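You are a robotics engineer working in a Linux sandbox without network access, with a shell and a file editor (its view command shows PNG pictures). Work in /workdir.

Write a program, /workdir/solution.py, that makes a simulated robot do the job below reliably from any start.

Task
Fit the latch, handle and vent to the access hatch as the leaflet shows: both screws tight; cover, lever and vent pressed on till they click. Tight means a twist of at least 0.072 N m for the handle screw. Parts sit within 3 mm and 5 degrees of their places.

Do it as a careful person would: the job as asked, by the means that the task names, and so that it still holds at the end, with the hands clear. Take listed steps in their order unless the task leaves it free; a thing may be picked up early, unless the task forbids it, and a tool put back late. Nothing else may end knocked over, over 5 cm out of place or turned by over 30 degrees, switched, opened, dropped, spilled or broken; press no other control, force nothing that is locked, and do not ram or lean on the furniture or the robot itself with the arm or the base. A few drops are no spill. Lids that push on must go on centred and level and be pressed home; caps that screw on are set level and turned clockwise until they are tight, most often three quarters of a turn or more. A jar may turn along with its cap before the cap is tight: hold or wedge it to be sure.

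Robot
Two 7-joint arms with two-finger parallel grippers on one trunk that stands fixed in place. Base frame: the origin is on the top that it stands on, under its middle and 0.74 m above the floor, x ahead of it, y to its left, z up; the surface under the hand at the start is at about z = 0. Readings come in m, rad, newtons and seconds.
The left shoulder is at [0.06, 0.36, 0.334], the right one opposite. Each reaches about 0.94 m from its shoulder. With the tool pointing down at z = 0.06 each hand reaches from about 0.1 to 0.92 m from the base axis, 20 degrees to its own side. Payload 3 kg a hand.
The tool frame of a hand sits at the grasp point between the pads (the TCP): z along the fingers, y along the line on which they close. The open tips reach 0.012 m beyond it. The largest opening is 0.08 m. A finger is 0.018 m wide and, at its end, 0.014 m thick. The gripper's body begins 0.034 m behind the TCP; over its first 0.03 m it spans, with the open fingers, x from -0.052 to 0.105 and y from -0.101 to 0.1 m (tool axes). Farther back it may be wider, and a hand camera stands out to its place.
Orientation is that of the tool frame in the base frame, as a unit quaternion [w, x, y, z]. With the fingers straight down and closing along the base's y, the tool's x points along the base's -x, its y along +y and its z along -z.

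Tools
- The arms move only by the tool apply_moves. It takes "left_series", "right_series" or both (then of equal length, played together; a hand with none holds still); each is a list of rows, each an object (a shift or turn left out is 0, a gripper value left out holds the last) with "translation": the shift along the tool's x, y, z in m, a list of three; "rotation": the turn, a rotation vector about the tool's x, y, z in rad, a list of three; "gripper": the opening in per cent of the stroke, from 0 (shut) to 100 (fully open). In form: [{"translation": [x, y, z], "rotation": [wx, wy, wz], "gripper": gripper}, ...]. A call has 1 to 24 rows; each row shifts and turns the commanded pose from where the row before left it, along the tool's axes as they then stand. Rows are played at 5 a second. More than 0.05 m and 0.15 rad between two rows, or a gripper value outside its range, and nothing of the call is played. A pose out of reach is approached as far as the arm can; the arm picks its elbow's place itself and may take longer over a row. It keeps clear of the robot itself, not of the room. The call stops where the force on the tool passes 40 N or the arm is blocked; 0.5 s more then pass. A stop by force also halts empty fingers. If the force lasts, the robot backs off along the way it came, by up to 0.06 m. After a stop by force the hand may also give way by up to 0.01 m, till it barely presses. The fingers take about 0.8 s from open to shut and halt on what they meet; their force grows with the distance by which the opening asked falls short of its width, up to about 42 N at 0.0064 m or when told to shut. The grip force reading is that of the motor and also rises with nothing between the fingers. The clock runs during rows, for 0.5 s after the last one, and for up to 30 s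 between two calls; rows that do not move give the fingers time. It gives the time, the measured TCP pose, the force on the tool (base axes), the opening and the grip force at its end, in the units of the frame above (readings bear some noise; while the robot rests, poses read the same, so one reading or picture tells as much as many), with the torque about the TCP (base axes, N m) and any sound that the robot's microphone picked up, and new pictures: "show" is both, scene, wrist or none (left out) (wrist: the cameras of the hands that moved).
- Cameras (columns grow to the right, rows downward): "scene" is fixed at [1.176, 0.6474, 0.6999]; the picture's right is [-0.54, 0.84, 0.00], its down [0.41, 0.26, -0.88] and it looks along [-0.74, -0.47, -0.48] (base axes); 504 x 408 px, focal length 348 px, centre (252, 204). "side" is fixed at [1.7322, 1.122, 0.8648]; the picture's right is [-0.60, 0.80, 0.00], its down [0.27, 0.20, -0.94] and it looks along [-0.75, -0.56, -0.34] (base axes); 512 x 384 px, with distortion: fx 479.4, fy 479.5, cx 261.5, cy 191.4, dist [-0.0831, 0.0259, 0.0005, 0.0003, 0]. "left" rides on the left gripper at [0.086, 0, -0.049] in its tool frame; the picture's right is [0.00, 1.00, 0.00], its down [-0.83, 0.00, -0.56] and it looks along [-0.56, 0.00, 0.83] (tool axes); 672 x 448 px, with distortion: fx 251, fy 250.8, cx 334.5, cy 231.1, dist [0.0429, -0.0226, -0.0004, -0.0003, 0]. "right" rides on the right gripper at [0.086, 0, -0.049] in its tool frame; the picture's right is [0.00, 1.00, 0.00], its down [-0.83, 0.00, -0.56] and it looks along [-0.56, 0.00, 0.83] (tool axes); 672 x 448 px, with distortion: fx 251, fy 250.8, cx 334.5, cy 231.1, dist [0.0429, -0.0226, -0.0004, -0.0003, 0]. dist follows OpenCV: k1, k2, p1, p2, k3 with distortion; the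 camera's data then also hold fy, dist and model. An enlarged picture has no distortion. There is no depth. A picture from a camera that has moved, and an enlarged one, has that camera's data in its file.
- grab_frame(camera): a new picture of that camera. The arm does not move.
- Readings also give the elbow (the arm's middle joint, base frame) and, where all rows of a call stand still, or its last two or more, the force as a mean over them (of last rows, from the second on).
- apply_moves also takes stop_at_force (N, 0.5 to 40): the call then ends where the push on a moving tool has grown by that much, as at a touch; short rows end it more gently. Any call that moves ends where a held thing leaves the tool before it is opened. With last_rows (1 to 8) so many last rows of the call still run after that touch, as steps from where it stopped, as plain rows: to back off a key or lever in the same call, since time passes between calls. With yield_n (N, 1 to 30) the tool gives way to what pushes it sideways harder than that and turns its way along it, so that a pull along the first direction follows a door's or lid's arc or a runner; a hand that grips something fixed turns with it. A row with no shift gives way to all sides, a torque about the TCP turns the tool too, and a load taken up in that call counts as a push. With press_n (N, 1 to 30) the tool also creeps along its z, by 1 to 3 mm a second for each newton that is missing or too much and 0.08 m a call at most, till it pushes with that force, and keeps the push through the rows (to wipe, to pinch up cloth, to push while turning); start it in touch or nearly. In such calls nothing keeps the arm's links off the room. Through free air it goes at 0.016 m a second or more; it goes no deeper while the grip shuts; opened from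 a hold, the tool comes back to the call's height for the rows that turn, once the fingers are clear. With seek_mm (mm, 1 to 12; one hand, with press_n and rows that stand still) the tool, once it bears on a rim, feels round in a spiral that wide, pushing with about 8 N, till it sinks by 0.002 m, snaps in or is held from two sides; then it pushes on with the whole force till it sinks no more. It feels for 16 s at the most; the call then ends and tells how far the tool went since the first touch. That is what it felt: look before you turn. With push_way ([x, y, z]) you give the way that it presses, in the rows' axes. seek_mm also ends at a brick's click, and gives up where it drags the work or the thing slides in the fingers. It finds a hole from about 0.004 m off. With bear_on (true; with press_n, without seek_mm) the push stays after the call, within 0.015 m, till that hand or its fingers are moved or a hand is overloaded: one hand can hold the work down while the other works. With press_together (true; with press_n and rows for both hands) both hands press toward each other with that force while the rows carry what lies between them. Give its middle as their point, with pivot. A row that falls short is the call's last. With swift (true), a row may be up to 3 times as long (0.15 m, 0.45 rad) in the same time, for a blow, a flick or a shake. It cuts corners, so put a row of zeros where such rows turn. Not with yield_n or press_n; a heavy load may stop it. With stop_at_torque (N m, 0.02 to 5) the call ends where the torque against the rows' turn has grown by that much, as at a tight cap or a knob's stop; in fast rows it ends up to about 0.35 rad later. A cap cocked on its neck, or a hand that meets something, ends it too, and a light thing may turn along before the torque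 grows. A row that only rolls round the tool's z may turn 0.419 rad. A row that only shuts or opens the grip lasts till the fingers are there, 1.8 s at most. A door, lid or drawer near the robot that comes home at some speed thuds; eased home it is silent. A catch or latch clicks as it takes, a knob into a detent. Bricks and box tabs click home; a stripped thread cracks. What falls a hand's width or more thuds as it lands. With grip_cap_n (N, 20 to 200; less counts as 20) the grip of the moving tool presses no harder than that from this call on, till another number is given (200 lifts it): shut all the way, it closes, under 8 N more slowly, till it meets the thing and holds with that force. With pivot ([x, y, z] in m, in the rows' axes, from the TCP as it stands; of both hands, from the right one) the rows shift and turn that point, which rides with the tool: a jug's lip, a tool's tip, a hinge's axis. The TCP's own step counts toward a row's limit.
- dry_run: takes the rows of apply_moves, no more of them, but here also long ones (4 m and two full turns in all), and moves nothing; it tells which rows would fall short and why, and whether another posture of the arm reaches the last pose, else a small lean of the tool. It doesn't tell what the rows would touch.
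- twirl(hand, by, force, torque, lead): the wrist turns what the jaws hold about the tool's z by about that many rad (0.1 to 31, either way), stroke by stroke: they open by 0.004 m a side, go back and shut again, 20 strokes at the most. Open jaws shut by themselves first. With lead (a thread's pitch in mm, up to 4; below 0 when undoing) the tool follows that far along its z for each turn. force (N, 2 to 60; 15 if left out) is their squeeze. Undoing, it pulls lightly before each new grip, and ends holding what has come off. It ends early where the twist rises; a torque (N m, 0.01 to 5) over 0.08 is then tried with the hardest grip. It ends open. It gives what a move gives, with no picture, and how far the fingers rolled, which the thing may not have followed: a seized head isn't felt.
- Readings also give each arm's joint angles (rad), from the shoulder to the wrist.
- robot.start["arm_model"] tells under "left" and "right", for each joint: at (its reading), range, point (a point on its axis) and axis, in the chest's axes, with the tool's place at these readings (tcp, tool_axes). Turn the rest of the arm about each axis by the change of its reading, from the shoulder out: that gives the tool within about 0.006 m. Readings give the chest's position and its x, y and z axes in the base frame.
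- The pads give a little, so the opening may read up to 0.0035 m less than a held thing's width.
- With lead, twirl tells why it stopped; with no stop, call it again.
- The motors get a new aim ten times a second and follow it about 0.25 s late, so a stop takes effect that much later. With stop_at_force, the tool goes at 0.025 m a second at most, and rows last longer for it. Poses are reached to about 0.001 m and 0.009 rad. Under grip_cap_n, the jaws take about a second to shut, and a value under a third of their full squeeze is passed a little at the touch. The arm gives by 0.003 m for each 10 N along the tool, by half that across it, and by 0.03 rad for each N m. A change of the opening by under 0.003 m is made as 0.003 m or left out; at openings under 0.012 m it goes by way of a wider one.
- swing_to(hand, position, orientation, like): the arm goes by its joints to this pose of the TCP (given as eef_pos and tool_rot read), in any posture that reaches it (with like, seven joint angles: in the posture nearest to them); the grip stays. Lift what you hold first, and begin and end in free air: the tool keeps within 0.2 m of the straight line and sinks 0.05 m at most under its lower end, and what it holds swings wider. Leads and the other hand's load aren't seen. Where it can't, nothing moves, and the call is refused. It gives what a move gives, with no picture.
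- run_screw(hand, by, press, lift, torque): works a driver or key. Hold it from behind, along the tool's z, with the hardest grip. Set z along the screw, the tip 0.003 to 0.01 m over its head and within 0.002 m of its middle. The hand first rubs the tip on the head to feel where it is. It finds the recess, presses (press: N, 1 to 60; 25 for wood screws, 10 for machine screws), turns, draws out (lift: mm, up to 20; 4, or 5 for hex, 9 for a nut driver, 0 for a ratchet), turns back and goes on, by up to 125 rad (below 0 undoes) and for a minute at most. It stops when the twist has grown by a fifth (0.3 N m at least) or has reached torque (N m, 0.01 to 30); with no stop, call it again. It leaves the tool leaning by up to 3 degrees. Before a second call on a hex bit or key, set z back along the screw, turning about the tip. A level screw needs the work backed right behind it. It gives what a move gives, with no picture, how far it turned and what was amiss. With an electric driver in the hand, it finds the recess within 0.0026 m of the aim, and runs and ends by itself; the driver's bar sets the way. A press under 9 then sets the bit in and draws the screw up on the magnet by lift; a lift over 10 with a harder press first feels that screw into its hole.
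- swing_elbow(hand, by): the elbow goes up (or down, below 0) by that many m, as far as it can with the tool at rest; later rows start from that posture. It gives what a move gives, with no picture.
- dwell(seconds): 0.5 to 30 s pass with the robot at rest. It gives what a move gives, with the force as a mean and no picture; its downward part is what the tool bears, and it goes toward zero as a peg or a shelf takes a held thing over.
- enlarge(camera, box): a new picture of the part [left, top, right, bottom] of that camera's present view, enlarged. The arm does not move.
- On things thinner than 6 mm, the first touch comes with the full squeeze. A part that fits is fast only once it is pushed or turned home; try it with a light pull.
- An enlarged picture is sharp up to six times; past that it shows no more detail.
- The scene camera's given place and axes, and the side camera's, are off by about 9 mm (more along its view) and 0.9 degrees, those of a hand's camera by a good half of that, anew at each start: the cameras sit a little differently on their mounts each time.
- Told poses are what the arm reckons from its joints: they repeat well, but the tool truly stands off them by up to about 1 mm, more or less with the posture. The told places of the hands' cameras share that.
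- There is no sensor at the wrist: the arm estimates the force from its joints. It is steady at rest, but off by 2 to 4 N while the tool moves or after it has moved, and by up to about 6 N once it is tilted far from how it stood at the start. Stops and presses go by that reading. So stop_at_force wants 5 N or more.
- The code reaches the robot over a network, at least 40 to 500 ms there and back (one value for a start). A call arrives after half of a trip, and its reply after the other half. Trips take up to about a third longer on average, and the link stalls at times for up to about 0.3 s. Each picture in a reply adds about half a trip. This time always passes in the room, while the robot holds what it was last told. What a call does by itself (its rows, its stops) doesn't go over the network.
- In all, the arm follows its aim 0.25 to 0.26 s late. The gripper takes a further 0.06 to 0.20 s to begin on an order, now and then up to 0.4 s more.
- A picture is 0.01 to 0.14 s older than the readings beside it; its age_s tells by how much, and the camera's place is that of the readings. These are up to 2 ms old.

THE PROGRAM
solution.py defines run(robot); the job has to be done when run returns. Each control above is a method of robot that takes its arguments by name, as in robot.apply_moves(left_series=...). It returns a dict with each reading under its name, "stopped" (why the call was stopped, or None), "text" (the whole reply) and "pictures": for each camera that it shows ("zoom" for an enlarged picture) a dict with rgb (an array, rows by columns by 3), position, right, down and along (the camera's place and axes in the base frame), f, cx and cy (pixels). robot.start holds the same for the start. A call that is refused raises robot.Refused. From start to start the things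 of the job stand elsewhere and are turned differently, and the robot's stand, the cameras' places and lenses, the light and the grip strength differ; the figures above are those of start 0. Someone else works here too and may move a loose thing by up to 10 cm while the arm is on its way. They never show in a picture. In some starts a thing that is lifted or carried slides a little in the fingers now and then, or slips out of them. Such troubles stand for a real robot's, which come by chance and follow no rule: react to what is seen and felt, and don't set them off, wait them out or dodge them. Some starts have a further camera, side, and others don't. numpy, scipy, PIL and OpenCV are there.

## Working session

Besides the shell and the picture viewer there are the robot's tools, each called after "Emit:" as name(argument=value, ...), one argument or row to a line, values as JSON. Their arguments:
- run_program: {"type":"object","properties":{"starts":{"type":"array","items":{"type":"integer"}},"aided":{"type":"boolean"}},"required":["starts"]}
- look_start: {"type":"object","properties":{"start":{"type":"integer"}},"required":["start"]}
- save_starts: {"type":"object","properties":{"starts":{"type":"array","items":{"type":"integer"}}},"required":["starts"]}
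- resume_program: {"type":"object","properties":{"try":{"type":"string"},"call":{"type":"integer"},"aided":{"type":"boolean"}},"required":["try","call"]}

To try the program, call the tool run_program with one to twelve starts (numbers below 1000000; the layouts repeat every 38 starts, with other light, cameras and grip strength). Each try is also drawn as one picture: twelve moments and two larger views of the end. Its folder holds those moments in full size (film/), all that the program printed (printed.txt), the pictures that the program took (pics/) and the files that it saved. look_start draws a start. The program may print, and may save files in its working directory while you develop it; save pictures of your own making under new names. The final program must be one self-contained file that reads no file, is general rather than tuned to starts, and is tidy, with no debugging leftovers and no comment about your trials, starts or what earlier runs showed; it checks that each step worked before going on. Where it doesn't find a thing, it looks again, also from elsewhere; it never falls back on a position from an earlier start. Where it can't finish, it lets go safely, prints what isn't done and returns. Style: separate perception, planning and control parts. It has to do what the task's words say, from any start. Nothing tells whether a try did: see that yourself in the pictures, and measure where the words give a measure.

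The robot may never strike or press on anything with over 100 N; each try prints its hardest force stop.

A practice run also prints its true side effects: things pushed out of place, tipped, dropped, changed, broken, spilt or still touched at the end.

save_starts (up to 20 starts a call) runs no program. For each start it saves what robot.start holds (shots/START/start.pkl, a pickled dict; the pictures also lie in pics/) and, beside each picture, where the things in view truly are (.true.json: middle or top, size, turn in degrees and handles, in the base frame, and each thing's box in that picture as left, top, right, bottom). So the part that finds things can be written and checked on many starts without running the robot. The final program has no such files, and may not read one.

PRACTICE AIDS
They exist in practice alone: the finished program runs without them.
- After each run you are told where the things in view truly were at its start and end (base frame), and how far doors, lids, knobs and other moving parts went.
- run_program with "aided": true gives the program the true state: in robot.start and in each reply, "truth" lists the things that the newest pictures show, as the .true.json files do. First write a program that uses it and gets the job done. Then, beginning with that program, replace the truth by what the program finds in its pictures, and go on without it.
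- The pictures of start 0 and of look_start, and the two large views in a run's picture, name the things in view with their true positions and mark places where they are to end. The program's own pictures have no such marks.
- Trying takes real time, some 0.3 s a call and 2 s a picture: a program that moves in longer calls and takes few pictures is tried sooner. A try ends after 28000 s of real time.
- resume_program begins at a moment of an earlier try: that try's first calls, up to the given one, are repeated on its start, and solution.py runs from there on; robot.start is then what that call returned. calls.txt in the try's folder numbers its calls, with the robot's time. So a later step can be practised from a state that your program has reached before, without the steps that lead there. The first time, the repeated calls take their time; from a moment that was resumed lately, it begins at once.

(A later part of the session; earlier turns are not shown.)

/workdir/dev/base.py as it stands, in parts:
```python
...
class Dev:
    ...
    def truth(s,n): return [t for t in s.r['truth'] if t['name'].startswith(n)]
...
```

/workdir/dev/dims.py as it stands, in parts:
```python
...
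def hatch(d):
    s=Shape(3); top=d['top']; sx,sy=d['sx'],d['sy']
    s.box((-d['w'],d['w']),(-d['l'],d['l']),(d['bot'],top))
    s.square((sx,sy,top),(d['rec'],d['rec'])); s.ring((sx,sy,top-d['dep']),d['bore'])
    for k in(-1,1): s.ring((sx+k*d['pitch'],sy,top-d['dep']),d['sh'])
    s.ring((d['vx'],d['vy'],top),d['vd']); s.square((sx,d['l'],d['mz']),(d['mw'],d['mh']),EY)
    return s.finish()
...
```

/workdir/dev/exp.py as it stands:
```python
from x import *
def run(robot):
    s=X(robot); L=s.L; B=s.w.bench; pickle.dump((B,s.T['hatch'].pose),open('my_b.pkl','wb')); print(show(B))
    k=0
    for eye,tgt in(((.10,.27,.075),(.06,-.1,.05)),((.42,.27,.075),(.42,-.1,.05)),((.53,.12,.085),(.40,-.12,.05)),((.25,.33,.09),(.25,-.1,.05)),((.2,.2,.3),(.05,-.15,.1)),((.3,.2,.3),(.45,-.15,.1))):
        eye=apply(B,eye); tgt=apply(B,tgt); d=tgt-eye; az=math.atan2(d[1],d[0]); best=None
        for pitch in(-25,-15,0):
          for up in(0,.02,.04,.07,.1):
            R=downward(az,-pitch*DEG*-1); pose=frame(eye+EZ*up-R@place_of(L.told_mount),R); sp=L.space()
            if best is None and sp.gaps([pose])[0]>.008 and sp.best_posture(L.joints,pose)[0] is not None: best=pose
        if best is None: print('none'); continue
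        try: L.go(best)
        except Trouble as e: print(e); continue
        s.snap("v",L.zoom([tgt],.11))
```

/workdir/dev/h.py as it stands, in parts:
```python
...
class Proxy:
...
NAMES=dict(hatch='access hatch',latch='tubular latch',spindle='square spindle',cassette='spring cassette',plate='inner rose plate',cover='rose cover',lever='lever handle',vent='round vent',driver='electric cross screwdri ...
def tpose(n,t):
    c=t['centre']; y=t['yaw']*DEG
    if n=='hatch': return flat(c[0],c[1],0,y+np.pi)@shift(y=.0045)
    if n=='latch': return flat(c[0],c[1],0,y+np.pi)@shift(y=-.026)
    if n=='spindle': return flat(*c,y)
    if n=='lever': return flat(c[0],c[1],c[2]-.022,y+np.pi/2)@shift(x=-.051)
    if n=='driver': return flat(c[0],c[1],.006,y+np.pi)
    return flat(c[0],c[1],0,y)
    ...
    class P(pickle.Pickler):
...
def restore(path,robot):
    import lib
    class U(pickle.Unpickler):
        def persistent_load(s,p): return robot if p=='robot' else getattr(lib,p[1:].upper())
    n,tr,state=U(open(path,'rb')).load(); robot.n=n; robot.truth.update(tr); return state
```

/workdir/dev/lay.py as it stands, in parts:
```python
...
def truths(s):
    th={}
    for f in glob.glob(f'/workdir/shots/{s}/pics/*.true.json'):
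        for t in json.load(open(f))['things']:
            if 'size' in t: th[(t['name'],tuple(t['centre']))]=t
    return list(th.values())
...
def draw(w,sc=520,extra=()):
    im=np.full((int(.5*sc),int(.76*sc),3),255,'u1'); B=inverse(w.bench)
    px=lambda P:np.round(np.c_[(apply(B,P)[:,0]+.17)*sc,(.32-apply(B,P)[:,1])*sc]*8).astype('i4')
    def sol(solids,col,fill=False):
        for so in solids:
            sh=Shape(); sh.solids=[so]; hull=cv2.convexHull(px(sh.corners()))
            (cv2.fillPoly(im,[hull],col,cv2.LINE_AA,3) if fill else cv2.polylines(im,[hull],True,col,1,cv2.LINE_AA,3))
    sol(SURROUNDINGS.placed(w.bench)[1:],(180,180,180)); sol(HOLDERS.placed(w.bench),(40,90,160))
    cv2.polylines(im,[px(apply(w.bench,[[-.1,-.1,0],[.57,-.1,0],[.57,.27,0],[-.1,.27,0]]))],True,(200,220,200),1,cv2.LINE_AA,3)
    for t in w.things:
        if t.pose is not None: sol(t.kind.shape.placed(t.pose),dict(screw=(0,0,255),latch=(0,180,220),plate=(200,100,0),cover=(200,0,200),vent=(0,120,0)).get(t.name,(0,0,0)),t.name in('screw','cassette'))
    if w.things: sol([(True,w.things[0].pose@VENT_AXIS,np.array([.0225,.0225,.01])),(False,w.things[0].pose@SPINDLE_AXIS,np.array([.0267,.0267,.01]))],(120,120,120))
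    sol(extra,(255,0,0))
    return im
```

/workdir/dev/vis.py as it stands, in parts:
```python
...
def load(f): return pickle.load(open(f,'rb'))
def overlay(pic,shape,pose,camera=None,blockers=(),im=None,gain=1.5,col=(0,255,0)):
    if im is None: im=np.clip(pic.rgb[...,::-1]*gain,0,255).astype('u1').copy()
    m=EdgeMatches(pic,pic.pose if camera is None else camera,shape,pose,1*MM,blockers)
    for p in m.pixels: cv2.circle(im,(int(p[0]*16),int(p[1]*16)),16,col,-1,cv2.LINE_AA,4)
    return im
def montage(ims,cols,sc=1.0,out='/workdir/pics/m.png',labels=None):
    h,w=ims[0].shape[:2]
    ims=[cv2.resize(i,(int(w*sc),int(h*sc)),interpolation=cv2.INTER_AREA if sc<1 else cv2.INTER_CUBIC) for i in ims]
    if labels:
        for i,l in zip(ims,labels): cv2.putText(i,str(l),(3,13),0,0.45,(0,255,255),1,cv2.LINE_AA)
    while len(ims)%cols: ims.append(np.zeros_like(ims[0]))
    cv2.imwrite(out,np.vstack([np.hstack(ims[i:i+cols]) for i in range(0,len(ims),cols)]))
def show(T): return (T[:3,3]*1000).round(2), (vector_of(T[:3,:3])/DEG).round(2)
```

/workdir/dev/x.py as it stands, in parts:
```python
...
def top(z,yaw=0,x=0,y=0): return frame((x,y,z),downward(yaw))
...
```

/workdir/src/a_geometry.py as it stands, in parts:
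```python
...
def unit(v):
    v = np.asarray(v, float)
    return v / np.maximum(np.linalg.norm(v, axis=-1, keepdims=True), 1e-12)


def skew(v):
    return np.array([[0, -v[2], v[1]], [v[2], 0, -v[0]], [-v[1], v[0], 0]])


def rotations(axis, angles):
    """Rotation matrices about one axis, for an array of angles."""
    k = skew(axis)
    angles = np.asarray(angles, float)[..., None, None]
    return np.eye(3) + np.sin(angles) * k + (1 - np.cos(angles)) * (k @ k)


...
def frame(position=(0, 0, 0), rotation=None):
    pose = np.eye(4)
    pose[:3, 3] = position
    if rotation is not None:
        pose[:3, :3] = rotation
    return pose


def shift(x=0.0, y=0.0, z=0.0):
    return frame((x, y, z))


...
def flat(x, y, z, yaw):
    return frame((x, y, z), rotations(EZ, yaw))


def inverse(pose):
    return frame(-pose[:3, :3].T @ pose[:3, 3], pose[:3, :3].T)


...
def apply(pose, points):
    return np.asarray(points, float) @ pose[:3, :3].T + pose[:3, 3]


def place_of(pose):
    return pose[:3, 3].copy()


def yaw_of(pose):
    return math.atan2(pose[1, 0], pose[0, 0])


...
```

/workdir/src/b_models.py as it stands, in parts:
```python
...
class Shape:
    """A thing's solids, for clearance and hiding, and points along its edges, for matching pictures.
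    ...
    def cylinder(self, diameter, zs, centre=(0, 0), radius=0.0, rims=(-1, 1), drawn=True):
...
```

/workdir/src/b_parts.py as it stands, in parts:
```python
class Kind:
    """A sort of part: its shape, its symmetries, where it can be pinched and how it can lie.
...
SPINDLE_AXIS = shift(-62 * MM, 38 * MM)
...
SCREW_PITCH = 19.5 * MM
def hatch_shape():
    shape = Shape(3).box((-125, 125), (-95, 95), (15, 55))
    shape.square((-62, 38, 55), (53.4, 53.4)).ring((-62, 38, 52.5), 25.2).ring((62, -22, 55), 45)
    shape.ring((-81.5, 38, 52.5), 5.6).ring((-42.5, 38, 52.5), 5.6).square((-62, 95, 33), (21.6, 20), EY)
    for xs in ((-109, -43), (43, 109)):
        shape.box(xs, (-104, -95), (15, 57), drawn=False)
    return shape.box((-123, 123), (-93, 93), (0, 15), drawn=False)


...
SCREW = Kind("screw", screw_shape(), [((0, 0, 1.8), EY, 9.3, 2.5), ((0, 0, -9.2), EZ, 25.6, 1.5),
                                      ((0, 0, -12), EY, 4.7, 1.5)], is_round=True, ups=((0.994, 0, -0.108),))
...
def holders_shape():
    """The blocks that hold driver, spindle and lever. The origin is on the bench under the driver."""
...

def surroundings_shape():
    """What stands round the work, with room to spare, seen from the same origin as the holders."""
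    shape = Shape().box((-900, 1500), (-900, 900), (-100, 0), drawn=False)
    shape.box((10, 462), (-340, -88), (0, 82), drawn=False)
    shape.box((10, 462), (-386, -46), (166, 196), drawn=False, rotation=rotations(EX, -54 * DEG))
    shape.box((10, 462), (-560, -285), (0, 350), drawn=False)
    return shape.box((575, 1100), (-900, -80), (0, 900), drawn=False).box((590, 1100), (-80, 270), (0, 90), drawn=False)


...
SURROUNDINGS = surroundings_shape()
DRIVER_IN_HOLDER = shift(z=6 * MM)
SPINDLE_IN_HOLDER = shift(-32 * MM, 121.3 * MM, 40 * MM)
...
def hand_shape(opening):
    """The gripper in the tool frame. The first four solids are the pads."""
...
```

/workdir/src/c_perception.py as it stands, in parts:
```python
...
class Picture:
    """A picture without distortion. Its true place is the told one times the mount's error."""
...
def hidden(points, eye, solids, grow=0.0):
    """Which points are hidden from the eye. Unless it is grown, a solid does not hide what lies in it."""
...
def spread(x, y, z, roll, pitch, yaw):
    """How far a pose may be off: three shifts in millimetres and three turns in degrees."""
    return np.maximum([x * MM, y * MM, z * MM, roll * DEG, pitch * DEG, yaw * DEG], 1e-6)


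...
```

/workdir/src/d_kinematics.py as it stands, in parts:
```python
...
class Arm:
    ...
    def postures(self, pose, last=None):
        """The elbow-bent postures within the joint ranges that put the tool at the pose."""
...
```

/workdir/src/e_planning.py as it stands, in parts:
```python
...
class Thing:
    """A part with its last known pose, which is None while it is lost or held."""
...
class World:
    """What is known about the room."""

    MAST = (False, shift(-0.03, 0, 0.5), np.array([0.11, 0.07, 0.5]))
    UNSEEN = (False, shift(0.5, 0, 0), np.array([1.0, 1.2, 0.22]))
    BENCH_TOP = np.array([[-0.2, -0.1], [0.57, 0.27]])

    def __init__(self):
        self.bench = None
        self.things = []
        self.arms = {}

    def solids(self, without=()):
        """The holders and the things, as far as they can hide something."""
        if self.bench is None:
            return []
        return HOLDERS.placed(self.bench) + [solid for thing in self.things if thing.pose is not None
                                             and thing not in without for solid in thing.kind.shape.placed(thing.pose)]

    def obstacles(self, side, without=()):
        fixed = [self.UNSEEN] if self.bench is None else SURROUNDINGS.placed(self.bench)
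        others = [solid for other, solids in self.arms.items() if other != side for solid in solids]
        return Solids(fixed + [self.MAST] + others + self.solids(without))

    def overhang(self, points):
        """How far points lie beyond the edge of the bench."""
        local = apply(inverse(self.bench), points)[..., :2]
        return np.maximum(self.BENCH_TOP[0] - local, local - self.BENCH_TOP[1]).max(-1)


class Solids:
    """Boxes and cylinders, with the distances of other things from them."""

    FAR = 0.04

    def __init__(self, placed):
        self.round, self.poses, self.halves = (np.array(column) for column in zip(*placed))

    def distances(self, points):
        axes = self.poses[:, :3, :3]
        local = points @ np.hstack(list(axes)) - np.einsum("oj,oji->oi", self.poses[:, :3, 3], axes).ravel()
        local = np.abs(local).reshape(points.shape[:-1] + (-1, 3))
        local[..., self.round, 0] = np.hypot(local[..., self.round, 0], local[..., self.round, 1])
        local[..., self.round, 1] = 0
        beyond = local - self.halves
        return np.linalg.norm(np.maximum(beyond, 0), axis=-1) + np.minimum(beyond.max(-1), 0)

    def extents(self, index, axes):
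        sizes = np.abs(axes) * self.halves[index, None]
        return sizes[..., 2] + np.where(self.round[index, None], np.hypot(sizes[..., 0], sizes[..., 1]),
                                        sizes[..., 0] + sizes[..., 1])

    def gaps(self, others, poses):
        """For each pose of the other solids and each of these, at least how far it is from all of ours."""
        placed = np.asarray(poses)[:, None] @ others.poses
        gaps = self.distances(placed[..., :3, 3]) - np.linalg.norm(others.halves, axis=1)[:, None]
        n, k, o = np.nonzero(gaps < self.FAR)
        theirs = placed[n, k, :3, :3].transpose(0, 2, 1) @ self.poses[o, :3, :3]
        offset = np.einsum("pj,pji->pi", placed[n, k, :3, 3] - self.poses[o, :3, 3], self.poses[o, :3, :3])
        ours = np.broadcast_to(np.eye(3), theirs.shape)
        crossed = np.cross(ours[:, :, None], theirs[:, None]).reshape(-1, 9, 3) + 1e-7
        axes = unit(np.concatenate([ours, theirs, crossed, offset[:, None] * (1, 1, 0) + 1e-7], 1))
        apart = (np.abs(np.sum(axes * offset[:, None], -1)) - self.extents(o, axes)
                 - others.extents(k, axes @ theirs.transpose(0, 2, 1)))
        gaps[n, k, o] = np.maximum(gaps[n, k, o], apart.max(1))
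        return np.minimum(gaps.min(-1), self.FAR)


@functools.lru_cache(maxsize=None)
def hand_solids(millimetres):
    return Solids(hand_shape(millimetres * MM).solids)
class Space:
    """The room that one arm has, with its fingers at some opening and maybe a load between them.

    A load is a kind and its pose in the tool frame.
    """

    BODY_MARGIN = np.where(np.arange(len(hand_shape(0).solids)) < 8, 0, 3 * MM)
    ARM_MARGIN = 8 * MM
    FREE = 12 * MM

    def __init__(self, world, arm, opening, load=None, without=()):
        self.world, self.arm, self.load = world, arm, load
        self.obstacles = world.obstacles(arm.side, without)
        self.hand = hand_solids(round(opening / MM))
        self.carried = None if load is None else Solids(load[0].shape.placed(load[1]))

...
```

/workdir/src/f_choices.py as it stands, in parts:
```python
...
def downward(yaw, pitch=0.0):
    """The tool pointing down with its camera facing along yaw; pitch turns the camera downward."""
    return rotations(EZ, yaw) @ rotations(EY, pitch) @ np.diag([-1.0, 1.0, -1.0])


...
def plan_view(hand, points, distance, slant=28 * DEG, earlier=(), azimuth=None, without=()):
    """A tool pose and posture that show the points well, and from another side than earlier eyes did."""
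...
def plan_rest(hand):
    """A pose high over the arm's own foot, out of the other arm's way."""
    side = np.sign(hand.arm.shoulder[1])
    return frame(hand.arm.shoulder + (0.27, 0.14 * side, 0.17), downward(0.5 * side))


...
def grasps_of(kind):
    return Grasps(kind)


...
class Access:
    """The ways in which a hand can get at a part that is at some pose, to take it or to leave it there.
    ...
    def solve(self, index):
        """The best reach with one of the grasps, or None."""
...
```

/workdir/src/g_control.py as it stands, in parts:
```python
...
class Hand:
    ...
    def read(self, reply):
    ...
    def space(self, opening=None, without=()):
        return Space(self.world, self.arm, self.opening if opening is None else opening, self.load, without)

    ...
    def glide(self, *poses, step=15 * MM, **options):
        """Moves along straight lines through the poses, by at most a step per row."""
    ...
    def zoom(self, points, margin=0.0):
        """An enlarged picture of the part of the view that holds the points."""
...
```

View /workdir/pics/m.png

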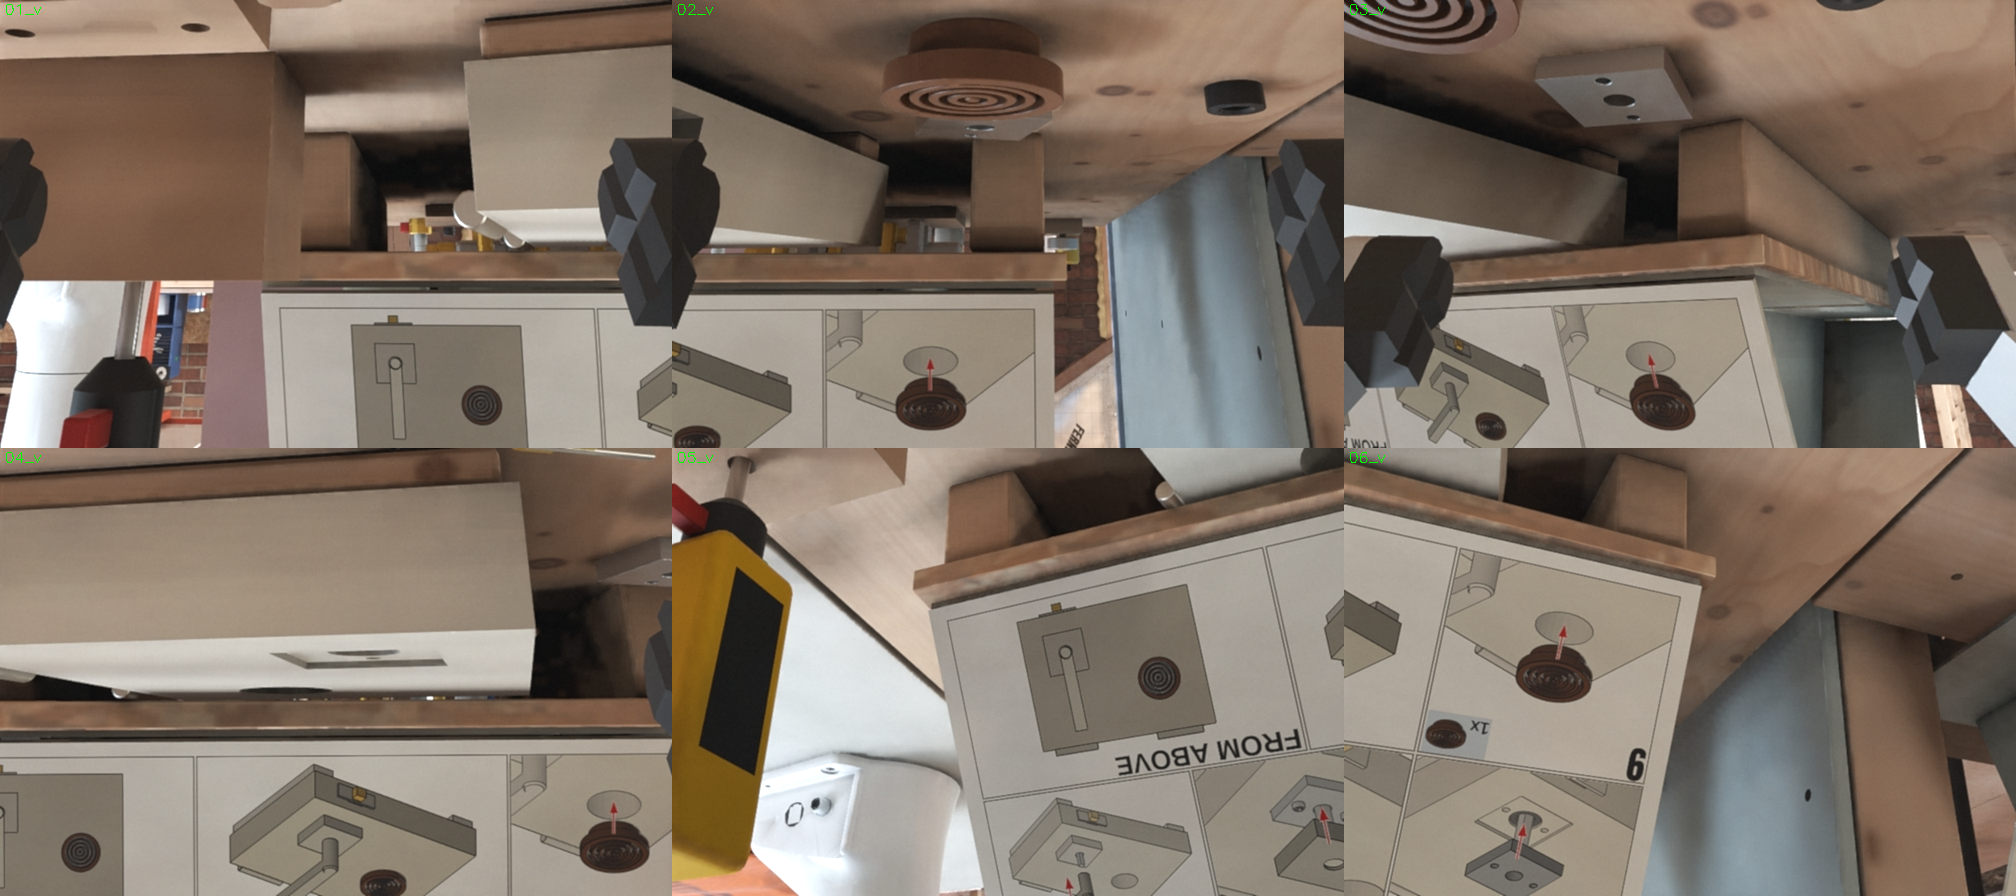

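```bash
cd /workdir/dev; cat > t4.py <<'E'
from lay import *
d='/workdir/runs/019_start20/'; B,Hp=load(d+'my_b.pkl'); P={k:load(d+f'my/0{k}_v.pkl') for k in range(1,7)}
def onz(k,px,z=0):
    p=P[k]; r=p.ray(px); e=place_of(p.pose); return (apply(inverse(B),e+r*(z-e[2])/r[2])*1000).round()
def tri(*obs):
    A=np.zeros((3,3)); b=np.zeros(3)
    for k,px in obs:
        r=P[k].ray(px); M=np.eye(3)-np.outer(r,r); A+=M; b+=M@place_of(P[k].pose)
    return (apply(inverse(B),np.linalg.solve(A,b))*1000).round()
print(onz(5,(276,39)),onz(5,(328,25)),onz(6,(289,9)),onz(6,(342,26)),onz(3,(335,130)),onz(3,(400,120)))
print(tri((6,(371,109)),(3,(418,235)),(2,(394,255))),tri((6,(371,129)),(3,(416,263)),(2,(395,287))),tri((6,(357,139)),(3,(413,279)),(2,(381,294))))
print(onz(5,(242,124),.062),onz(5,(245,145),.075),onz(5,(258,161),.08))
for s in range(38):
    by={t['name']:t for t in truths(s)}
    if NAMES['driver'] in by and 'access hatch leaflet' in by:
        dr=by[NAMES['driver']]; B=flat(*dr['centre'][:2],0,(dr['yaw']-180)*DEG); l=by['access hatch leaflet']; print(s,(apply(inverse(B),l['centre'])*1000).round(),(l['yaw']-dr['yaw']+180)%360-180,l['size'],end=' | ')
E
python3 t4.py
```

```text
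[  28. -119.    0.] [  58. -119.    0.] [ 410. -119.    0.] [ 439. -120.    0.] [ 398. -122.   -0.] [ 435. -124.    0.]
[ 448. -105.   60.] [ 448. -103.   72.] [ 443. -109.   76.]
[  21. -103.   62.] [  23. -103.   75.] [  26. -111.   80.]
0 [ 235. -205.  203.] 0.0 [0.42, 0.193, 0.265] | 1 [ 235. -205.  203.] 0.0 [0.42, 0.193, 0.265] | 2 [ 235. -205.  203.] 0.0 [0.42, 0.193, 0.265] | 3 [ 236. -211.  203.] 1.0 [0.42, 0.193, 0.265] | 4 [ 235. -205.  203.] 0.0 [0.42, 0.193, 0.265] | 5 [ 235. -205.  203.] 0.0 [0.42, 0.193, 0.265] | 6 [ 235. -204.  203.] 0.0 [0.42, 0.193, 0.265] | 7 [ 235. -205.  203.] 0.0 [0.42, 0.193, 0.265] | 8 [ 235. -204.  203.] 0.0 [0.42, 0.193, 0.265] | 9 [ 233. -202.  203.] 0.0 [0.42, 0.193, 0.265] | 10 [ 235. -207.  203.] -1.0 [0.42, 0.193, 0.265] | 11 [ 235. -205.  203.] 0.0 [0.42, 0.193, 0.265] | 12 [ 235. -205.  203.] 0.0 [0.42, 0.193, 0.265] | 13 [ 235. -205.  203.] 0.0 [0.42, 0.193, 0.265] | 14 [ 235. -205.  203.] 0.0 [0.42, 0.193, 0.265] | 15 [ 235. -205.  203.] 0.0 [0.42, 0.193, 0.265] | 16 [ 235. -204.  203.] 0.0 [0.42, 0.193, 0.265] | 18 [ 235. -205.  203.] 0.0 [0.42, 0.193, 0.265] | 19 [ 235. -205.  203.] 0.0 [0.42, 0.193, 0.265] | 20 [ 232. -209.  203.] 1.0 [0.42, 0.193, 0.265] | 21 [ 235. -209.  203.] -1.0 [0.42, 0.193, 0.265] | 22 [ 235. -205.  203.] 0.0 [0.42, 0.193, 0.265] | 23 [ 235. -205.  203.] 0.0 [0.42, 0.193, 0.265] | 24 [ 235. -205.  203.] 0.0 [0.42, 0.193, 0.265] | 25 [ 235. -205.  203.] 0.0 [0.42, 0.193, 0.265] | 26 [ 235. -205.  203.] 0.0 [0.42, 0.193, 0.265] | 27 [ 226. -205.  203.] 0.0 [0.42, 0.193, 0.265] | 28 [ 235. -205.  203.] 0.0 [0.42, 0.193, 0.265] | 29 [ 235. -205.  203.] 0.0 [0.42, 0.193, 0.265] | 30 [ 235. -208.  203.] -1.0 [0.42, 0.193, 0.265] | 31 [ 235. -205.  203.] 0.0 [0.42, 0.193, 0.265] | 32 [ 234. -206.  203.]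 -1.0 [0.42, 0.193, 0.265] | 33 [ 235. -205.  203.] 0.0 [0.42, 0.193, 0.265] | 34 [ 235. -205.  203.] 0.0 [0.42, 0.193, 0.265] | 35 [ 235. -205.  203.] 0.0 [0.42, 0.193, 0.265] | 36 [ 235. -205.  203.] 0.0 [0.42, 0.193, 0.265] | 37 [ 235. -205.  203.] 0.0 [0.42, 0.193, 0.265] | 
```

```bash
cd /workdir/dev
cat > t5.py <<'E'
from lay import *
for s in range(38):
    by={t['name']:t for t in truths(s)}
    if NAMES['driver'] in by:
        dr=by[NAMES['driver']]; B=flat(*dr['centre'][:2],0,(dr['yaw']-180)*DEG); l=by.get(NAMES['lever'])
        print(s,l and ((apply(inverse(B),l['centre'])*1000).round().astype(int).tolist(),l['yaw'],l['tilt'],l['foot_top_z']),end=' | ' if s%2==0 else '\n')
print(l)
E
python3 t5.py
```

```text
0 ([75, 203, 21], -6.0, 90, [0.011, 0.031]) | 1 ([16, 221, 21], 158.0, 90, [0.011, 0.032])
2 ([-50, 72, 10], 165.0, 90, [-0.001, 0.02]) | 3 ([12, 154, 22], -91.0, 179, [-0.001, 0.044])
4 ([-88, 187, 10], 125.0, 90, [-0.001, 0.02]) | 5 ([62, 193, 23], -90.0, 100, [-0.002, 0.047])
6 ([-69, 220, 17], 178.0, 113, [-0.001, 0.036]) | 7 ([112, 169, 10], 178.0, 90, [-0.001, 0.02])
8 ([-66, 219, 10], -31.0, 90, [-0.001, 0.02]) | 9 ([41, 202, 34], -90.0, 0, [0.012, 0.056])
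10 ([-29, 192, 17], -111.0, 112, [-0.001, 0.035]) | 11 ([97, 248, 22], 94.0, 179, [-0.001, 0.044])
12 ([41, 202, 34], -90.0, 0, [0.012, 0.056]) | 13 ([-67, 231, 10], -155.0, 90, [-0.001, 0.02])
14 ([42, 179, 16], -18.0, 90, [-0.001, 0.032]) | 15 ([64, 182, 10], -174.0, 90, [-0.001, 0.02])
16 ([-33, 74, 10], 134.0, 90, [-0.001, 0.02]) | 18 ([30, 180, 19], -81.0, 100, [-0.001, 0.038]) | 19 ([-59, 64, 10], -179.0, 90, [-0.001, 0.02])
20 ([-52, 206, 10], 25.0, 90, [-0.001, 0.02]) | 21 ([-44, 75, 10], 175.0, 90, [-0.001, 0.02])
22 ([-96, 45, 10], -157.0, 90, [-0.001, 0.02]) | 23 ([-40, 194, 18], -109.0, 116, [-0.001, 0.038])
24 ([72, 179, 10], 172.0, 90, [-0.001, 0.02]) | 25 ([59, 211, 24], -90.0, 111, [-0.001, 0.05])
26 ([-10, 161, 12], -95.0, 69, [-0.011, 0.035]) | 27 ([53, 142, 15], 0.0, 9, [-0.017, 0.046])
28 ([-82, 204, 11], 135.0, 73, [-0.009, 0.032]) | 29 ([52, 230, 1], 161.0, 16, [-0.037, 0.039])
30 ([26, 202, 21], 149.0, 90, [0.011, 0.031]) | 31 ([-22, 55, 10], 11.0, 90, [-0.001, 0.02])
32 ([82, 180, 16], -18.0, 90, [-0.001, 0.033]) | 33 ([-74, 95, 10], 132.0, 90, [-0.001, 0.02])
34 ([-93, 179, 10], -161.0, 90, [-0.001, 0.02]) | 35 ([3, 212, 10], 4.0, 90, [-0.001, 0.02])
36 ([41, 202, 34], -90.0, 0, [0.012, 0.056]) | 37 ([56, 148, 16], -83.0, 87, [-0.003, 0.034])
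{'name': 'lever handle', 'centre': [0.349, 0.289, 0.016], 'size': [0.02, 0.122, 0.044], 'yaw': -83.0, 'tilt': 87, 'foot_top_z': [-0.003, 0.034], 'box': [174, 74, 254, 168]}
```

```bash
cd /workdir; df -h . | tail -1; du -sh runs; ls runs/019_start20/pics | head -20; cat runs/019_start20/pics/*zoom.json | head -c 700; python3 - <<'E'
import pickle,numpy as np
for s in (0,1,2,3,6,8,16,17,20,33):
    d=pickle.load(open(f'/workdir/shots/{s}/start.pkl','rb')); print(s,d['left_eef_pos'],d['left_tool_rot'],d['right_eef_pos'],d['right_tool_rot'],list(d['pictures']))
E
```

```text
/dev/vda        252G  2.3G   79G   3% /
690M	runs
000_left.json
000_left.png
000_right.json
000_right.png
000_scene.json
000_scene.png
000_side.json
000_side.png
003_zoom.json
003_zoom.png
006_zoom.json
006_zoom.png
008_zoom.json
008_zoom.png
012_zoom.json
012_zoom.png
015_zoom.json
015_zoom.png
018_zoom.json
018_zoom.png
{"position": [0.4088, 0.1504, 0.3267], "right": [0.3799, 0.9251, -0.0006], "down": [0.7747, -0.3178, 0.5467], "along": [0.5055, -0.2082, -0.8374], "f": 414.2, "cx": 341.4, "cy": 336.5, "age_s": 0.032}{"position": [0.5994, 0.2768, 0.2883], "right": [0.9254, -0.3789, -0.0041], "down": [-0.3108, -0.7653, 0.5637], "along": [-0.2168, -0.5204, -0.8259], "f": 448.6, "cx": 356.9, "cy": 246.5, "age_s": 0.041}{"position": [0.6841, 0.1715, 0.1597], "right": [0.0013, -1.0, -0.0038], "down": [-0.7856, -0.0034, 0.6187], "along": [-0.6187, 0.0022, -0.7856], "f": 692.9, "cx": 367.1, "cy": 124.6, "age_s": 0.031}{"position": [0.5976, 0.0864, 0.1862], "right": [-0.925, -0.3798, -0.0002], "down": [-0.3147, 0.760 [0.4505, 0.4863, 0.2635] [0.0, 0.0, 1.0, 0.0] [0.6148, 0.0143, 0.3585] [-0.001, 0.0, 1.0, 0.0] ['scene', 'right', 'left', 'side']
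1 [0.4199, 0.5246, 0.2634] [0.0, 0.0, 1.0, 0.0] [0.576, -0.015, 0.3055] [-0.001, 0.001, 1.0, 0.0] ['scene', 'right', 'left', 'side']
2 [0.4313, 0.4586, 0.2784] [-0.001, 0.001, 1.0, 0.0] [0.4826, 0.05, 0.3688] [0.0, 0.0, 1.0, 0.0] ['scene', 'right', 'left', 'side']
3 [0.4953, 0.4538, 0.2853] [0.001, 0.001, 1.0, 0.0] [0.5564, -0.0628, 0.3376] [0.0, 0.001, 1.0, 0.0] ['scene', 'right', 'left', 'side']
6 [0.5671, -0.0608, 0.3166] [-0.001, -0.001, 1.0, 0.001] [0.3866, -0.4317, 0.3451] [0.001, 0.001, 1.0, 0.0] ['scene', 'right', 'left', 'side']
8 [0.5929, -0.0015, 0.3257] [0.0, 0.0, 1.0, 0.0] [0.3506, -0.4853, 0.3558] [0.001, 0.0, 1.0, 0.0] ['scene', 'right', 'left', 'side']
16 [0.5444, -0.0723, 0.297] [0.0, 0.0, 1.0, 0.0] [0.3335, -0.4644, 0.3512] [-0.001, -0.001, 1.0, 0.0] ['scene', 'right', 'left', 'side']
17 [0.518, 0.4443, 0.3695] [0.0, 0.0, 1.0, 0.0] [0.4556, -0.501, 0.3058] [0.0, -0.001, 1.0, 0.0] ['scene', 'right', 'left', 'side']
20 [0.4616, 0.4295, 0.3221] [0.0, 0.0, 1.0, 0.0] [0.4851, 0.0021, 0.359] [0.0, 0.0, 1.0, 0.0] ['scene', 'right', 'left', 'side']
33 [0.4724, 0.4532, 0.2879] [0.0, 0.0, 1.0, 0.0] [0.5668, -0.0329, 0.3692] [0.0, 0.0, 1.0, 0.0] ['scene', 'right', 'left', 'side']
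```

```bash
cd /workdir; python3 - <<'E'
import re
p='src/b_parts.py'; s=open(p).read()
a=s.index('def surroundings_shape'); b=s.index('DRIVER_IN_HOLDER')
s=s[:a]+'''def leaflet_shape():
    """The leaflet on its stand, seen from the same origin as the holders."""
    shape = Shape().box((18, 452), (-330, -100), (58, 74), drawn=False)
    for xs in ((24, 62), (406, 444)):
        shape.box(xs, (-330, -115), (0, 60), drawn=False)
    return shape.box((21, 449), (-373, -43), (195, 211), drawn=False, rotation=rotations(EX, -54 * DEG))


def surroundings_shape():
    """The bench, and with room to spare what stands beside the work."""
    shape = Shape().box((-900, 1500), (-900, 900), (-100, 0), drawn=False)
    shape.box((10, 462), (-560, -285), (0, 350), drawn=False)
    return shape.box((575, 1100), (-900, -80), (0, 900), drawn=False).box((600, 1100), (-80, 270), (0, 60), drawn=False)


HOLDERS = holders_shape()
LEAFLET = leaflet_shape()
SURROUNDINGS = surroundings_shape()
'''+s[b:]
s=s.replace('''    for xs in ((-109, -43), (43, 109)):
        shape.box(xs, (-104, -95), (15, 57), drawn=False)
''','''    for xs in ((-109, -43), (43, 109)):
        shape.box(xs, (-104, -95), (15, 57), drawn=False)
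''')
open(p,'w').write(s)
p='src/e_planning.py'; s=open(p).read()
s=s.replace('''        return HOLDERS.placed(self.bench) + [solid for thing in self.things if thing.pose is not None
                                             and thing not in without for solid in thing.kind.shape.placed(thing.pose)]
''','''        things = [thing for thing in self.things if thing.pose is not None and thing not in without]
        return (HOLDERS.placed(self.bench) + LEAFLET.placed(self.bench)
                + [solid for thing in things for solid in thing.kind.shape.placed(thing.pose)])
''')
s=s.replace("UNSEEN = (False, shift(0.5, 0, 0), np.array([1.0, 1.2, 0.22]))","UNSEEN = (False, shift(0.85, 0, 0), np.array([0.65, 1.2, 0.37]))")
a=s.index('class Solids'); b=s.index('@functools.lru_cache(maxsize=None)\ndef hand_solids')
s=s[:a]+'''class Solids:
    """Boxes and cylinders, with the distances of other things from them."""

    def __init__(self, placed):
        self.round, self.poses, self.halves = (np.array(column) for column in zip(*placed))
        self.spans = self.extents(slice(None), self.poses[:, :3, :3])

    def distances(self, points):
        axes = self.poses[:, :3, :3]
        local = points @ np.hstack(list(axes)) - np.einsum("oj,oji->oi", self.poses[:, :3, 3], axes).ravel()
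        local = np.abs(local).reshape(points.shape[:-1] + (-1, 3))
        local[..., self.round, 0] = np.hypot(local[..., self.round, 0], local[..., self.round, 1])
        local[..., self.round, 1] = 0
        beyond = local - self.halves
        return np.linalg.norm(np.maximum(beyond, 0), axis=-1) + np.minimum(beyond.max(-1), 0)

    def extents(self, index, axes):
        """How far solids reach along axes that are given in their own frames."""
        sizes = np.abs(axes) * self.halves[index, None]
        return sizes[..., 2] + np.where(self.round[index, None], np.hypot(sizes[..., 0], sizes[..., 1]),
                                        sizes[..., 0] + sizes[..., 1])

    def gaps(self, others, poses, far=0.03):
        """For each pose of the other solids and each of these, at least how far it is from all of ours."""
        placed = np.asarray(poses)[:, None] @ others.poses
        centres, spans = placed[..., :3, 3], others.extents(slice(None), placed[..., :3, :3])
        gaps = np.full(placed.shape[:2], far)
        for o, pose in enumerate(self.poses):
            offsets = centres - pose[:3, 3]
            n, k = np.nonzero(np.all(np.abs(offsets) - spans - self.spans[o] < gaps[..., None], -1))
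            theirs, offset = placed[n, k, :3, :3].transpose(0, 2, 1) @ pose[:3, :3], offsets[n, k] @ pose[:3, :3]
            apart = np.full(len(n), -np.inf)
            for axes_of in (self.face_axes, self.edge_axes):
                near = np.nonzero(apart < gaps[n, k])[0]
                if len(near):
                    axes = axes_of(theirs[near], offset[near])
                    along = np.abs(axes @ offset[near, :, None])[..., 0] - self.extents([o], axes)
                    along -= others.extents(k[near], axes @ theirs[near].transpose(0, 2, 1))
                    apart[near] = np.maximum(apart[near], along.max(1))
            gaps[n, k] = np.minimum(gaps[n, k], apart)
        return gaps

    @staticmethod
    def face_axes(theirs, offset):
        radial = unit(offset[:, None] * (1, 1, 0) + 1e-7)
        return np.concatenate([np.broadcast_to(np.eye(3), theirs.shape), theirs, radial], 1)

    @staticmethod
    def edge_axes(theirs, _):
        return unit(np.concatenate([theirs @ skew(axis) for axis in np.eye(3)], 1) + 1e-7)


'''+s[b:]
s=s.replace("0, 3 * MM)\n    ARM_MARGIN","0, 2 * MM)\n    ARM_MARGIN")
open(p,'w').write(s)
E
cd dev; sed -i 's/SURROUNDINGS.placed(w.bench)\[1:\]/LEAFLET.placed(w.bench)[:3]/' lay.py; cat > t3.py <<'E'
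from x import *
class Fake:
    n=0; truth={}
w,H,T=restore('/workdir/runs/014_start12/my/ck_screws.pkl',Fake()); L=H['left']; h=T['hatch']; g=grasps_of(SCREW); t=T['screw0']
seat=h.pose@SPINDLE_AXIS@shift(SCREW_PITCH,0,.062+.012)
t0=time.time(); b=Access(L,SCREW,seat,g,.005,[t],way=-.018*EZ); print('acc',time.time()-t0, np.isfinite(b.costs).sum(),(b.tools[...,2,2]<-.47).sum())
sp=L.space(); t0=time.time()
for i in range(100): sp.gaps([L.pose])
print((time.time()-t0)/100)
E
python3 t3.py
```

```text
acc 0.7404677867889404 2344 17952
0.001346263885498047
```

```bash
cd /workdir; cat > dev/collect.py <<'E'
from x import *
def run(robot):
    robot=Proxy(robot); w=World(); H={k:Hand(robot,k,w) for k in('left','right')}; D=dict(pics=[])
    def note(tag,p,hand): D['pics'].append((tag,robot.n,hand.side,getattr(p,'tool',hand.pose),hand.opening))
    for h in H.values(): h.glide(frame((*h.pose[:2,3],.46),h.pose[:3,:3]),step=.045)
    for h in H.values():
        P=plan_rest(h); d=np.array([.5,0])-P[:2,3]; P[:3,:3]=downward(math.atan2(d[1],d[0]),5*DEG); h.go(P)
    for h in H.values():
        r=robot.grab_frame(camera=h.side); note('wide',None,h)
    d=robot.truth[NAMES['driver']]; w.bench=flat(d['centre'][0]-.001,d['centre'][1]-.001,0,(d['yaw']-180)*DEG)
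    D['bench0']=w.bench; w.things=[Thing('driver',DRIVER,w.bench@DRIVER_IN_HOLDER)]
    def reach(h): return sum(len(h.space().postures(w.bench@top(.25,0,x,y))[0])>0 for x in(0,.25,.5) for y in(0,.1,.2))
    sc={k:reach(h) for k,h in H.items()}; print(sc)
    L=H['left'] if abs(yaw_of(w.bench))<.4 else H['right']; D['side']=L.side
    tiles=[(x,y) for y,xs in((.18,(-.06,.19,.44)),(-.01,(.44,.19,-.06))) for x in xs]; eyes={}; pics=[]
    for rnd in range(2):
        for x,y in tiles:
            pts=apply(w.bench,[(x+a,y+b,0.004) for a in np.linspace(-.125,.125,9) for b in np.linspace(-.095,.095,7)])
            pts=pts[w.obstacles(L.side).distances(pts).min(-1)>0]
            if rnd:
                hid=hidden(pts,eyes[x,y][0],w.solids()); tg=np.vstack([pts]+[pts[hid]]*3)
            else: tg=pts
            try: L.go(*plan_view(L,tg,.33,(12 if rnd==0 else 20)*DEG,eyes.get((x,y),())))
            except Trouble as e: print('tile',x,y,e); eyes.setdefault((x,y),[place_of(L.pose)]); continue
            p=L.zoom(pts,.012); note('tile',p,L); eyes.setdefault((x,y),[]).append(place_of(p.pose)); pics.append(p)
        if rnd==0: hatch=Thing('hatch',HATCH,tpose('hatch',robot.truth[NAMES['hatch']])); w.things.append(hatch)
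    rec=apply(hatch.pose@SPINDLE_AXIS,[[x,y,.055] for x in(-.035,.035) for y in(-.035,.057)]); ey=[]
    for i in range(3):
        L.go(*plan_view(L,rec,.16,35*DEG,ey)); p=L.zoom(rec,.012); note('recess',p,L); pics.append(p); ey.append(place_of(p.pose))
    for reach in(10,2):
        f=Fit(pics,HATCH.shape,hatch.pose,spread(5,5,0,0,0,2),reach*MM,w.solids([hatch]),mount_spread=spread(5,5,5,.5,.5,.5)); L.mount[:]=L.mount@f.mount_change; hatch.pose=f.pose
    print('mount',show(L.mount),f.score); D['mount']=L.mount; D['hatch']=hatch.pose
    lv=robot.truth[NAMES['lever']]; c=np.array(lv['centre']); w.things.append(Thing('x',Kind('x',Shape().cylinder(110,(-20,30))),frame(c)))
    pts=c+np.array([[x,y,0] for x in(-.05,0,.05) for y in(-.05,0,.05)]); pts[:,2]=max(c[2],.021); ey=[]
    for i in range(4):
        try: L.go(*plan_view(L,pts,.2,30*DEG,ey,without=w.things[-1:]))
        except Trouble as e: print('lever',e); continue
        p=L.zoom(pts,.02); note('lever',p,L); ey.append(place_of(p.pose))
    log=[]; f=open('log.pkl','rb')
    try:
        while 1: log.append(pickle.load(f))
    except EOFError: pass
    tr={}
    for r in [robot.start]+[l[3] for l in log]:
        for t in r.get('truth') or []:
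            k=t['name']
            if k=='handle screw': k+=str(tuple(np.round(np.array(t['centre'][:2])*50)))
            tr[k]=t
    D['truth']=list(tr.values()); pickle.dump(D,open('data.pkl','wb')); print('screws',sum(t['name']=='handle screw' for t in D['truth']))
E
cp dev/collect.py dev/exp.py
```

```text
(no output)
```

Emit:
run_program(
  starts=[38,44],
  aided=true,
)

```text
start 38: the program ran to its end; ended at 54 s after 44 calls; force stops 0; side effects: none; picture: runs/020_start38/film.png
truly, at the start (base frame, m): access hatch middle [0.5, 0.116, 0.029], turned 179.0 degrees; tubular latch middle [0.525, 0.276, 0.009], turned -91.0 degrees; square spindle middle [0.261, 0.212, 0.04], turned 180.0 degrees; spring cassette middle [0.673, 0.126, 0.005], turned -147.0 degrees; inner rose plate middle [0.833, 0.197, 0.005], turned -123.0 degrees; handle screw middle [0.34, 0.153, 0.003], turned 10.0 degrees; handle screw middle [0.622, 0.31, 0.003], turned 65.0 degrees; rose cover middle [0.697, 0.284, 0.008], turned -165.0 degrees; lever handle middle [0.368, 0.294, 0.021], turned -6.0 degrees; round vent middle [0.781, 0.3, 0.011], turned -175.0 degrees; access hatch leaflet middle [0.528, -0.114, 0.203], turned 180.0 degrees; electric cross screwdriver middle [0.293, 0.091, 0.159], turned 180.0 degrees; heating manifold leaflet middle [0.522, -0.331, 0.203], turned 0.0 degrees
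truly, at the end (base frame, m): access hatch middle [0.5, 0.116, 0.029], turned 179.0 degrees; tubular latch middle [0.525, 0.276, 0.009], turned -91.0 degrees; square spindle middle [0.261, 0.212, 0.04], turned 180.0 degrees; spring cassette middle [0.673, 0.126, 0.005], turned -147.0 degrees; inner rose plate middle [0.833, 0.197, 0.005], turned -123.0 degrees; rose cover middle [0.697, 0.284, 0.008], turned -165.0 degrees; lever handle middle [0.368, 0.294, 0.021], turned -6.0 degrees; round vent middle [0.781, 0.3, 0.011], turned -175.0 degrees; electric cross screwdriver middle [0.293, 0.091, 0.159], turned 180.0 degrees; access hatch leaflet middle [0.528, -0.114, 0.203], turned 180.0 degrees; heating manifold leaflet middle [0.522, -0.331, 0.203], turned 0.0 degrees
truly, parts that move: way bar (green end pushed in: it drives in; red: o slides from -5 (shut) to 5 (open) mm: 5 at the start, 5 to 5 on the way, 5 at the end; electric cross screwdriver shaft turns from 0 (shut) to 360 (open) degrees: -0 at the start, -0 to -0 on the way, -0 at the end
{'left': 8, 'right': 5}
mount (array([-3.38, -0.37,  8.66]), array([-0.22,  0.09, -0.63])) 0.9231505213338661
screws 2

start 44: the program ran to its end; ended at 65 s after 46 calls; force stops 0; side effects: none; picture: runs/020_start44/film.png
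truly, at the start (base frame, m): access hatch middle [0.535, -0.45, 0.029], turned 131.0 degrees; tubular latch middle [0.662, -0.315, 0.009], turned 94.0 degrees; square spindle middle [0.405, -0.176, 0.04], turned 135.0 degrees; spring cassette middle [0.725, -0.591, 0.005], turned -143.0 degrees; inner rose plate middle [0.795, -0.566, 0.005], turned 126.0 degrees; handle screw middle [0.531, -0.25, 0.003], turned 73.0 degrees; handle screw middle [0.604, -0.24, 0.003], turned 134.0 degrees; rose cover middle [0.779, -0.43, 0.008], turned 129.0 degrees; lever handle middle [0.449, -0.08, 0.017], turned 178.0 degrees; round vent middle [0.852, -0.5, 0.011], turned -93.0 degrees; electric cross screwdriver middle [0.342, -0.284, 0.159], turned 135.0 degrees; access hatch leaflet middle [0.364, -0.595, 0.203], turned 135.0 degrees; way bar (green end pushed in: it drives in; red: o middle [0.346, -0.281, 0.108], slid to 0.005 (shut -0.005, open 0.005); heating manifold leaflet middle [0.206, -0.745, 0.203], turned -45.0 degrees
truly, at the end (base frame, m): access hatch middle [0.535, -0.45, 0.029], turned 131.0 degrees; tubular latch middle [0.662, -0.315, 0.009], turned 94.0 degrees; square spindle middle [0.405, -0.176, 0.04], turned 135.0 degrees; spring cassette middle [0.725, -0.591, 0.005], turned -143.0 degrees; inner rose plate middle [0.795, -0.566, 0.005], turned 126.0 degrees; handle screw middle [0.531, -0.25, 0.003], turned 73.0 degrees; rose cover middle [0.779, -0.43, 0.008], turned 129.0 degrees; lever handle middle [0.449, -0.08, 0.017], turned 178.0 degrees; round vent middle [0.852, -0.5, 0.011], turned -93.0 degrees; way bar (green end pushed in: it drives in; red: o middle [0.346, -0.281, 0.108], slid to 0.005 (shut -0.005, open 0.005); electric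 cross screwdriver middle [0.342, -0.284, 0.159], turned 135.0 degrees; electric cross screwdriver shaft middle [0.342, -0.285, 0.055], turned to -0.0 degrees (shut 0.0, open 360.0)
truly, parts that move: way bar (green end pushed in: it drives in; red: o slides from -5 (shut) to 5 (open) mm: 5 at the start, 5 to 5 on the way, 5 at the end; electric cross screwdriver shaft turns from 0 (shut) to 360 (open) degrees: -0 at the start, -0 to -0 on the way, -0 at the end
{'left': 3, 'right': 9}
mount (array([ 0.08, -2.54, 12.46]), array([-0.43,  0.32, -0.21])) 0.874067508952171
screws 2
```

```bash
cd /workdir; ls runs | tail -2; ls runs/020*/pics | tail -30 | tr '\n' ' '
```

```text
020_start38
020_start44
019_zoom.json 019_zoom.png 021_zoom.json 021_zoom.png 024_zoom.json 024_zoom.png 026_zoom.json 026_zoom.png 028_zoom.json 028_zoom.png 031_zoom.json 031_zoom.png 035_zoom.json 035_zoom.png 037_zoom.json 037_zoom.png 040_zoom.json 040_zoom.png 042_zoom.json 042_zoom.png 045_zoom.json 045_zoom.png 047_zoom.json 047_zoom.png 050_zoom.json 050_zoom.png 052_zoom.json 052_zoom.png 056_zoom.json 056_zoom.png 
```

```bash
cd /workdir; cat > dev/data.py <<'E'
from lay import *
def dirs():
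    out={}
    for f in sorted(glob.glob('/workdir/runs/*/data.pkl')):
        d=os.path.dirname(f); out[int(d.split('start')[1])%38]=d
    return out
TOLD=None
def load_data(d,mount=True):
    D=load(d+'/data.pkl'); z=sorted(glob.glob(d+'/pics/*_zoom.json')); D['m']=m=D['mount'].copy() if mount else np.eye(4)
    rd=lambda f:dict(json.load(open(f)),rgb=cv2.imread(f[:-4]+'png')[...,::-1])
    P=D['P']=collections.defaultdict(list)
    for (tag,n,side,tool,op),f in zip([p for p in D['pics'] if p[0]!='wide'],z):
        p=Picture(rd(f),m); p.tool=tool; p.in_the_way=hand_shape(op).placed(tool)[:9]; P[tag].append(p)
    for side in('left','right'):
        f=sorted(glob.glob(d+f'/pics/*_{side}.json'))[-1]; P['wide'].append(Picture(rd(f)))
    D['by']={t['name']:t for t in D['truth']}
    return D
E
cd dev; cat > t6.py <<'E'
from data import *
D=load_data(dirs()[6]); P=D['P']; w=World(); w.bench=D['bench0']
ims=[overlay(p,HOLDERS,w.bench,im=overlay(p,HATCH.shape,D['hatch'],blockers=w.solids(),gain=1.2),col=(255,0,0)) for p in P['wide']+P['tile']+P['recess'][:2]+P['lever']]
montage(ims,5,.6)
E
python3 t6.py
```

```text
(no output)
```

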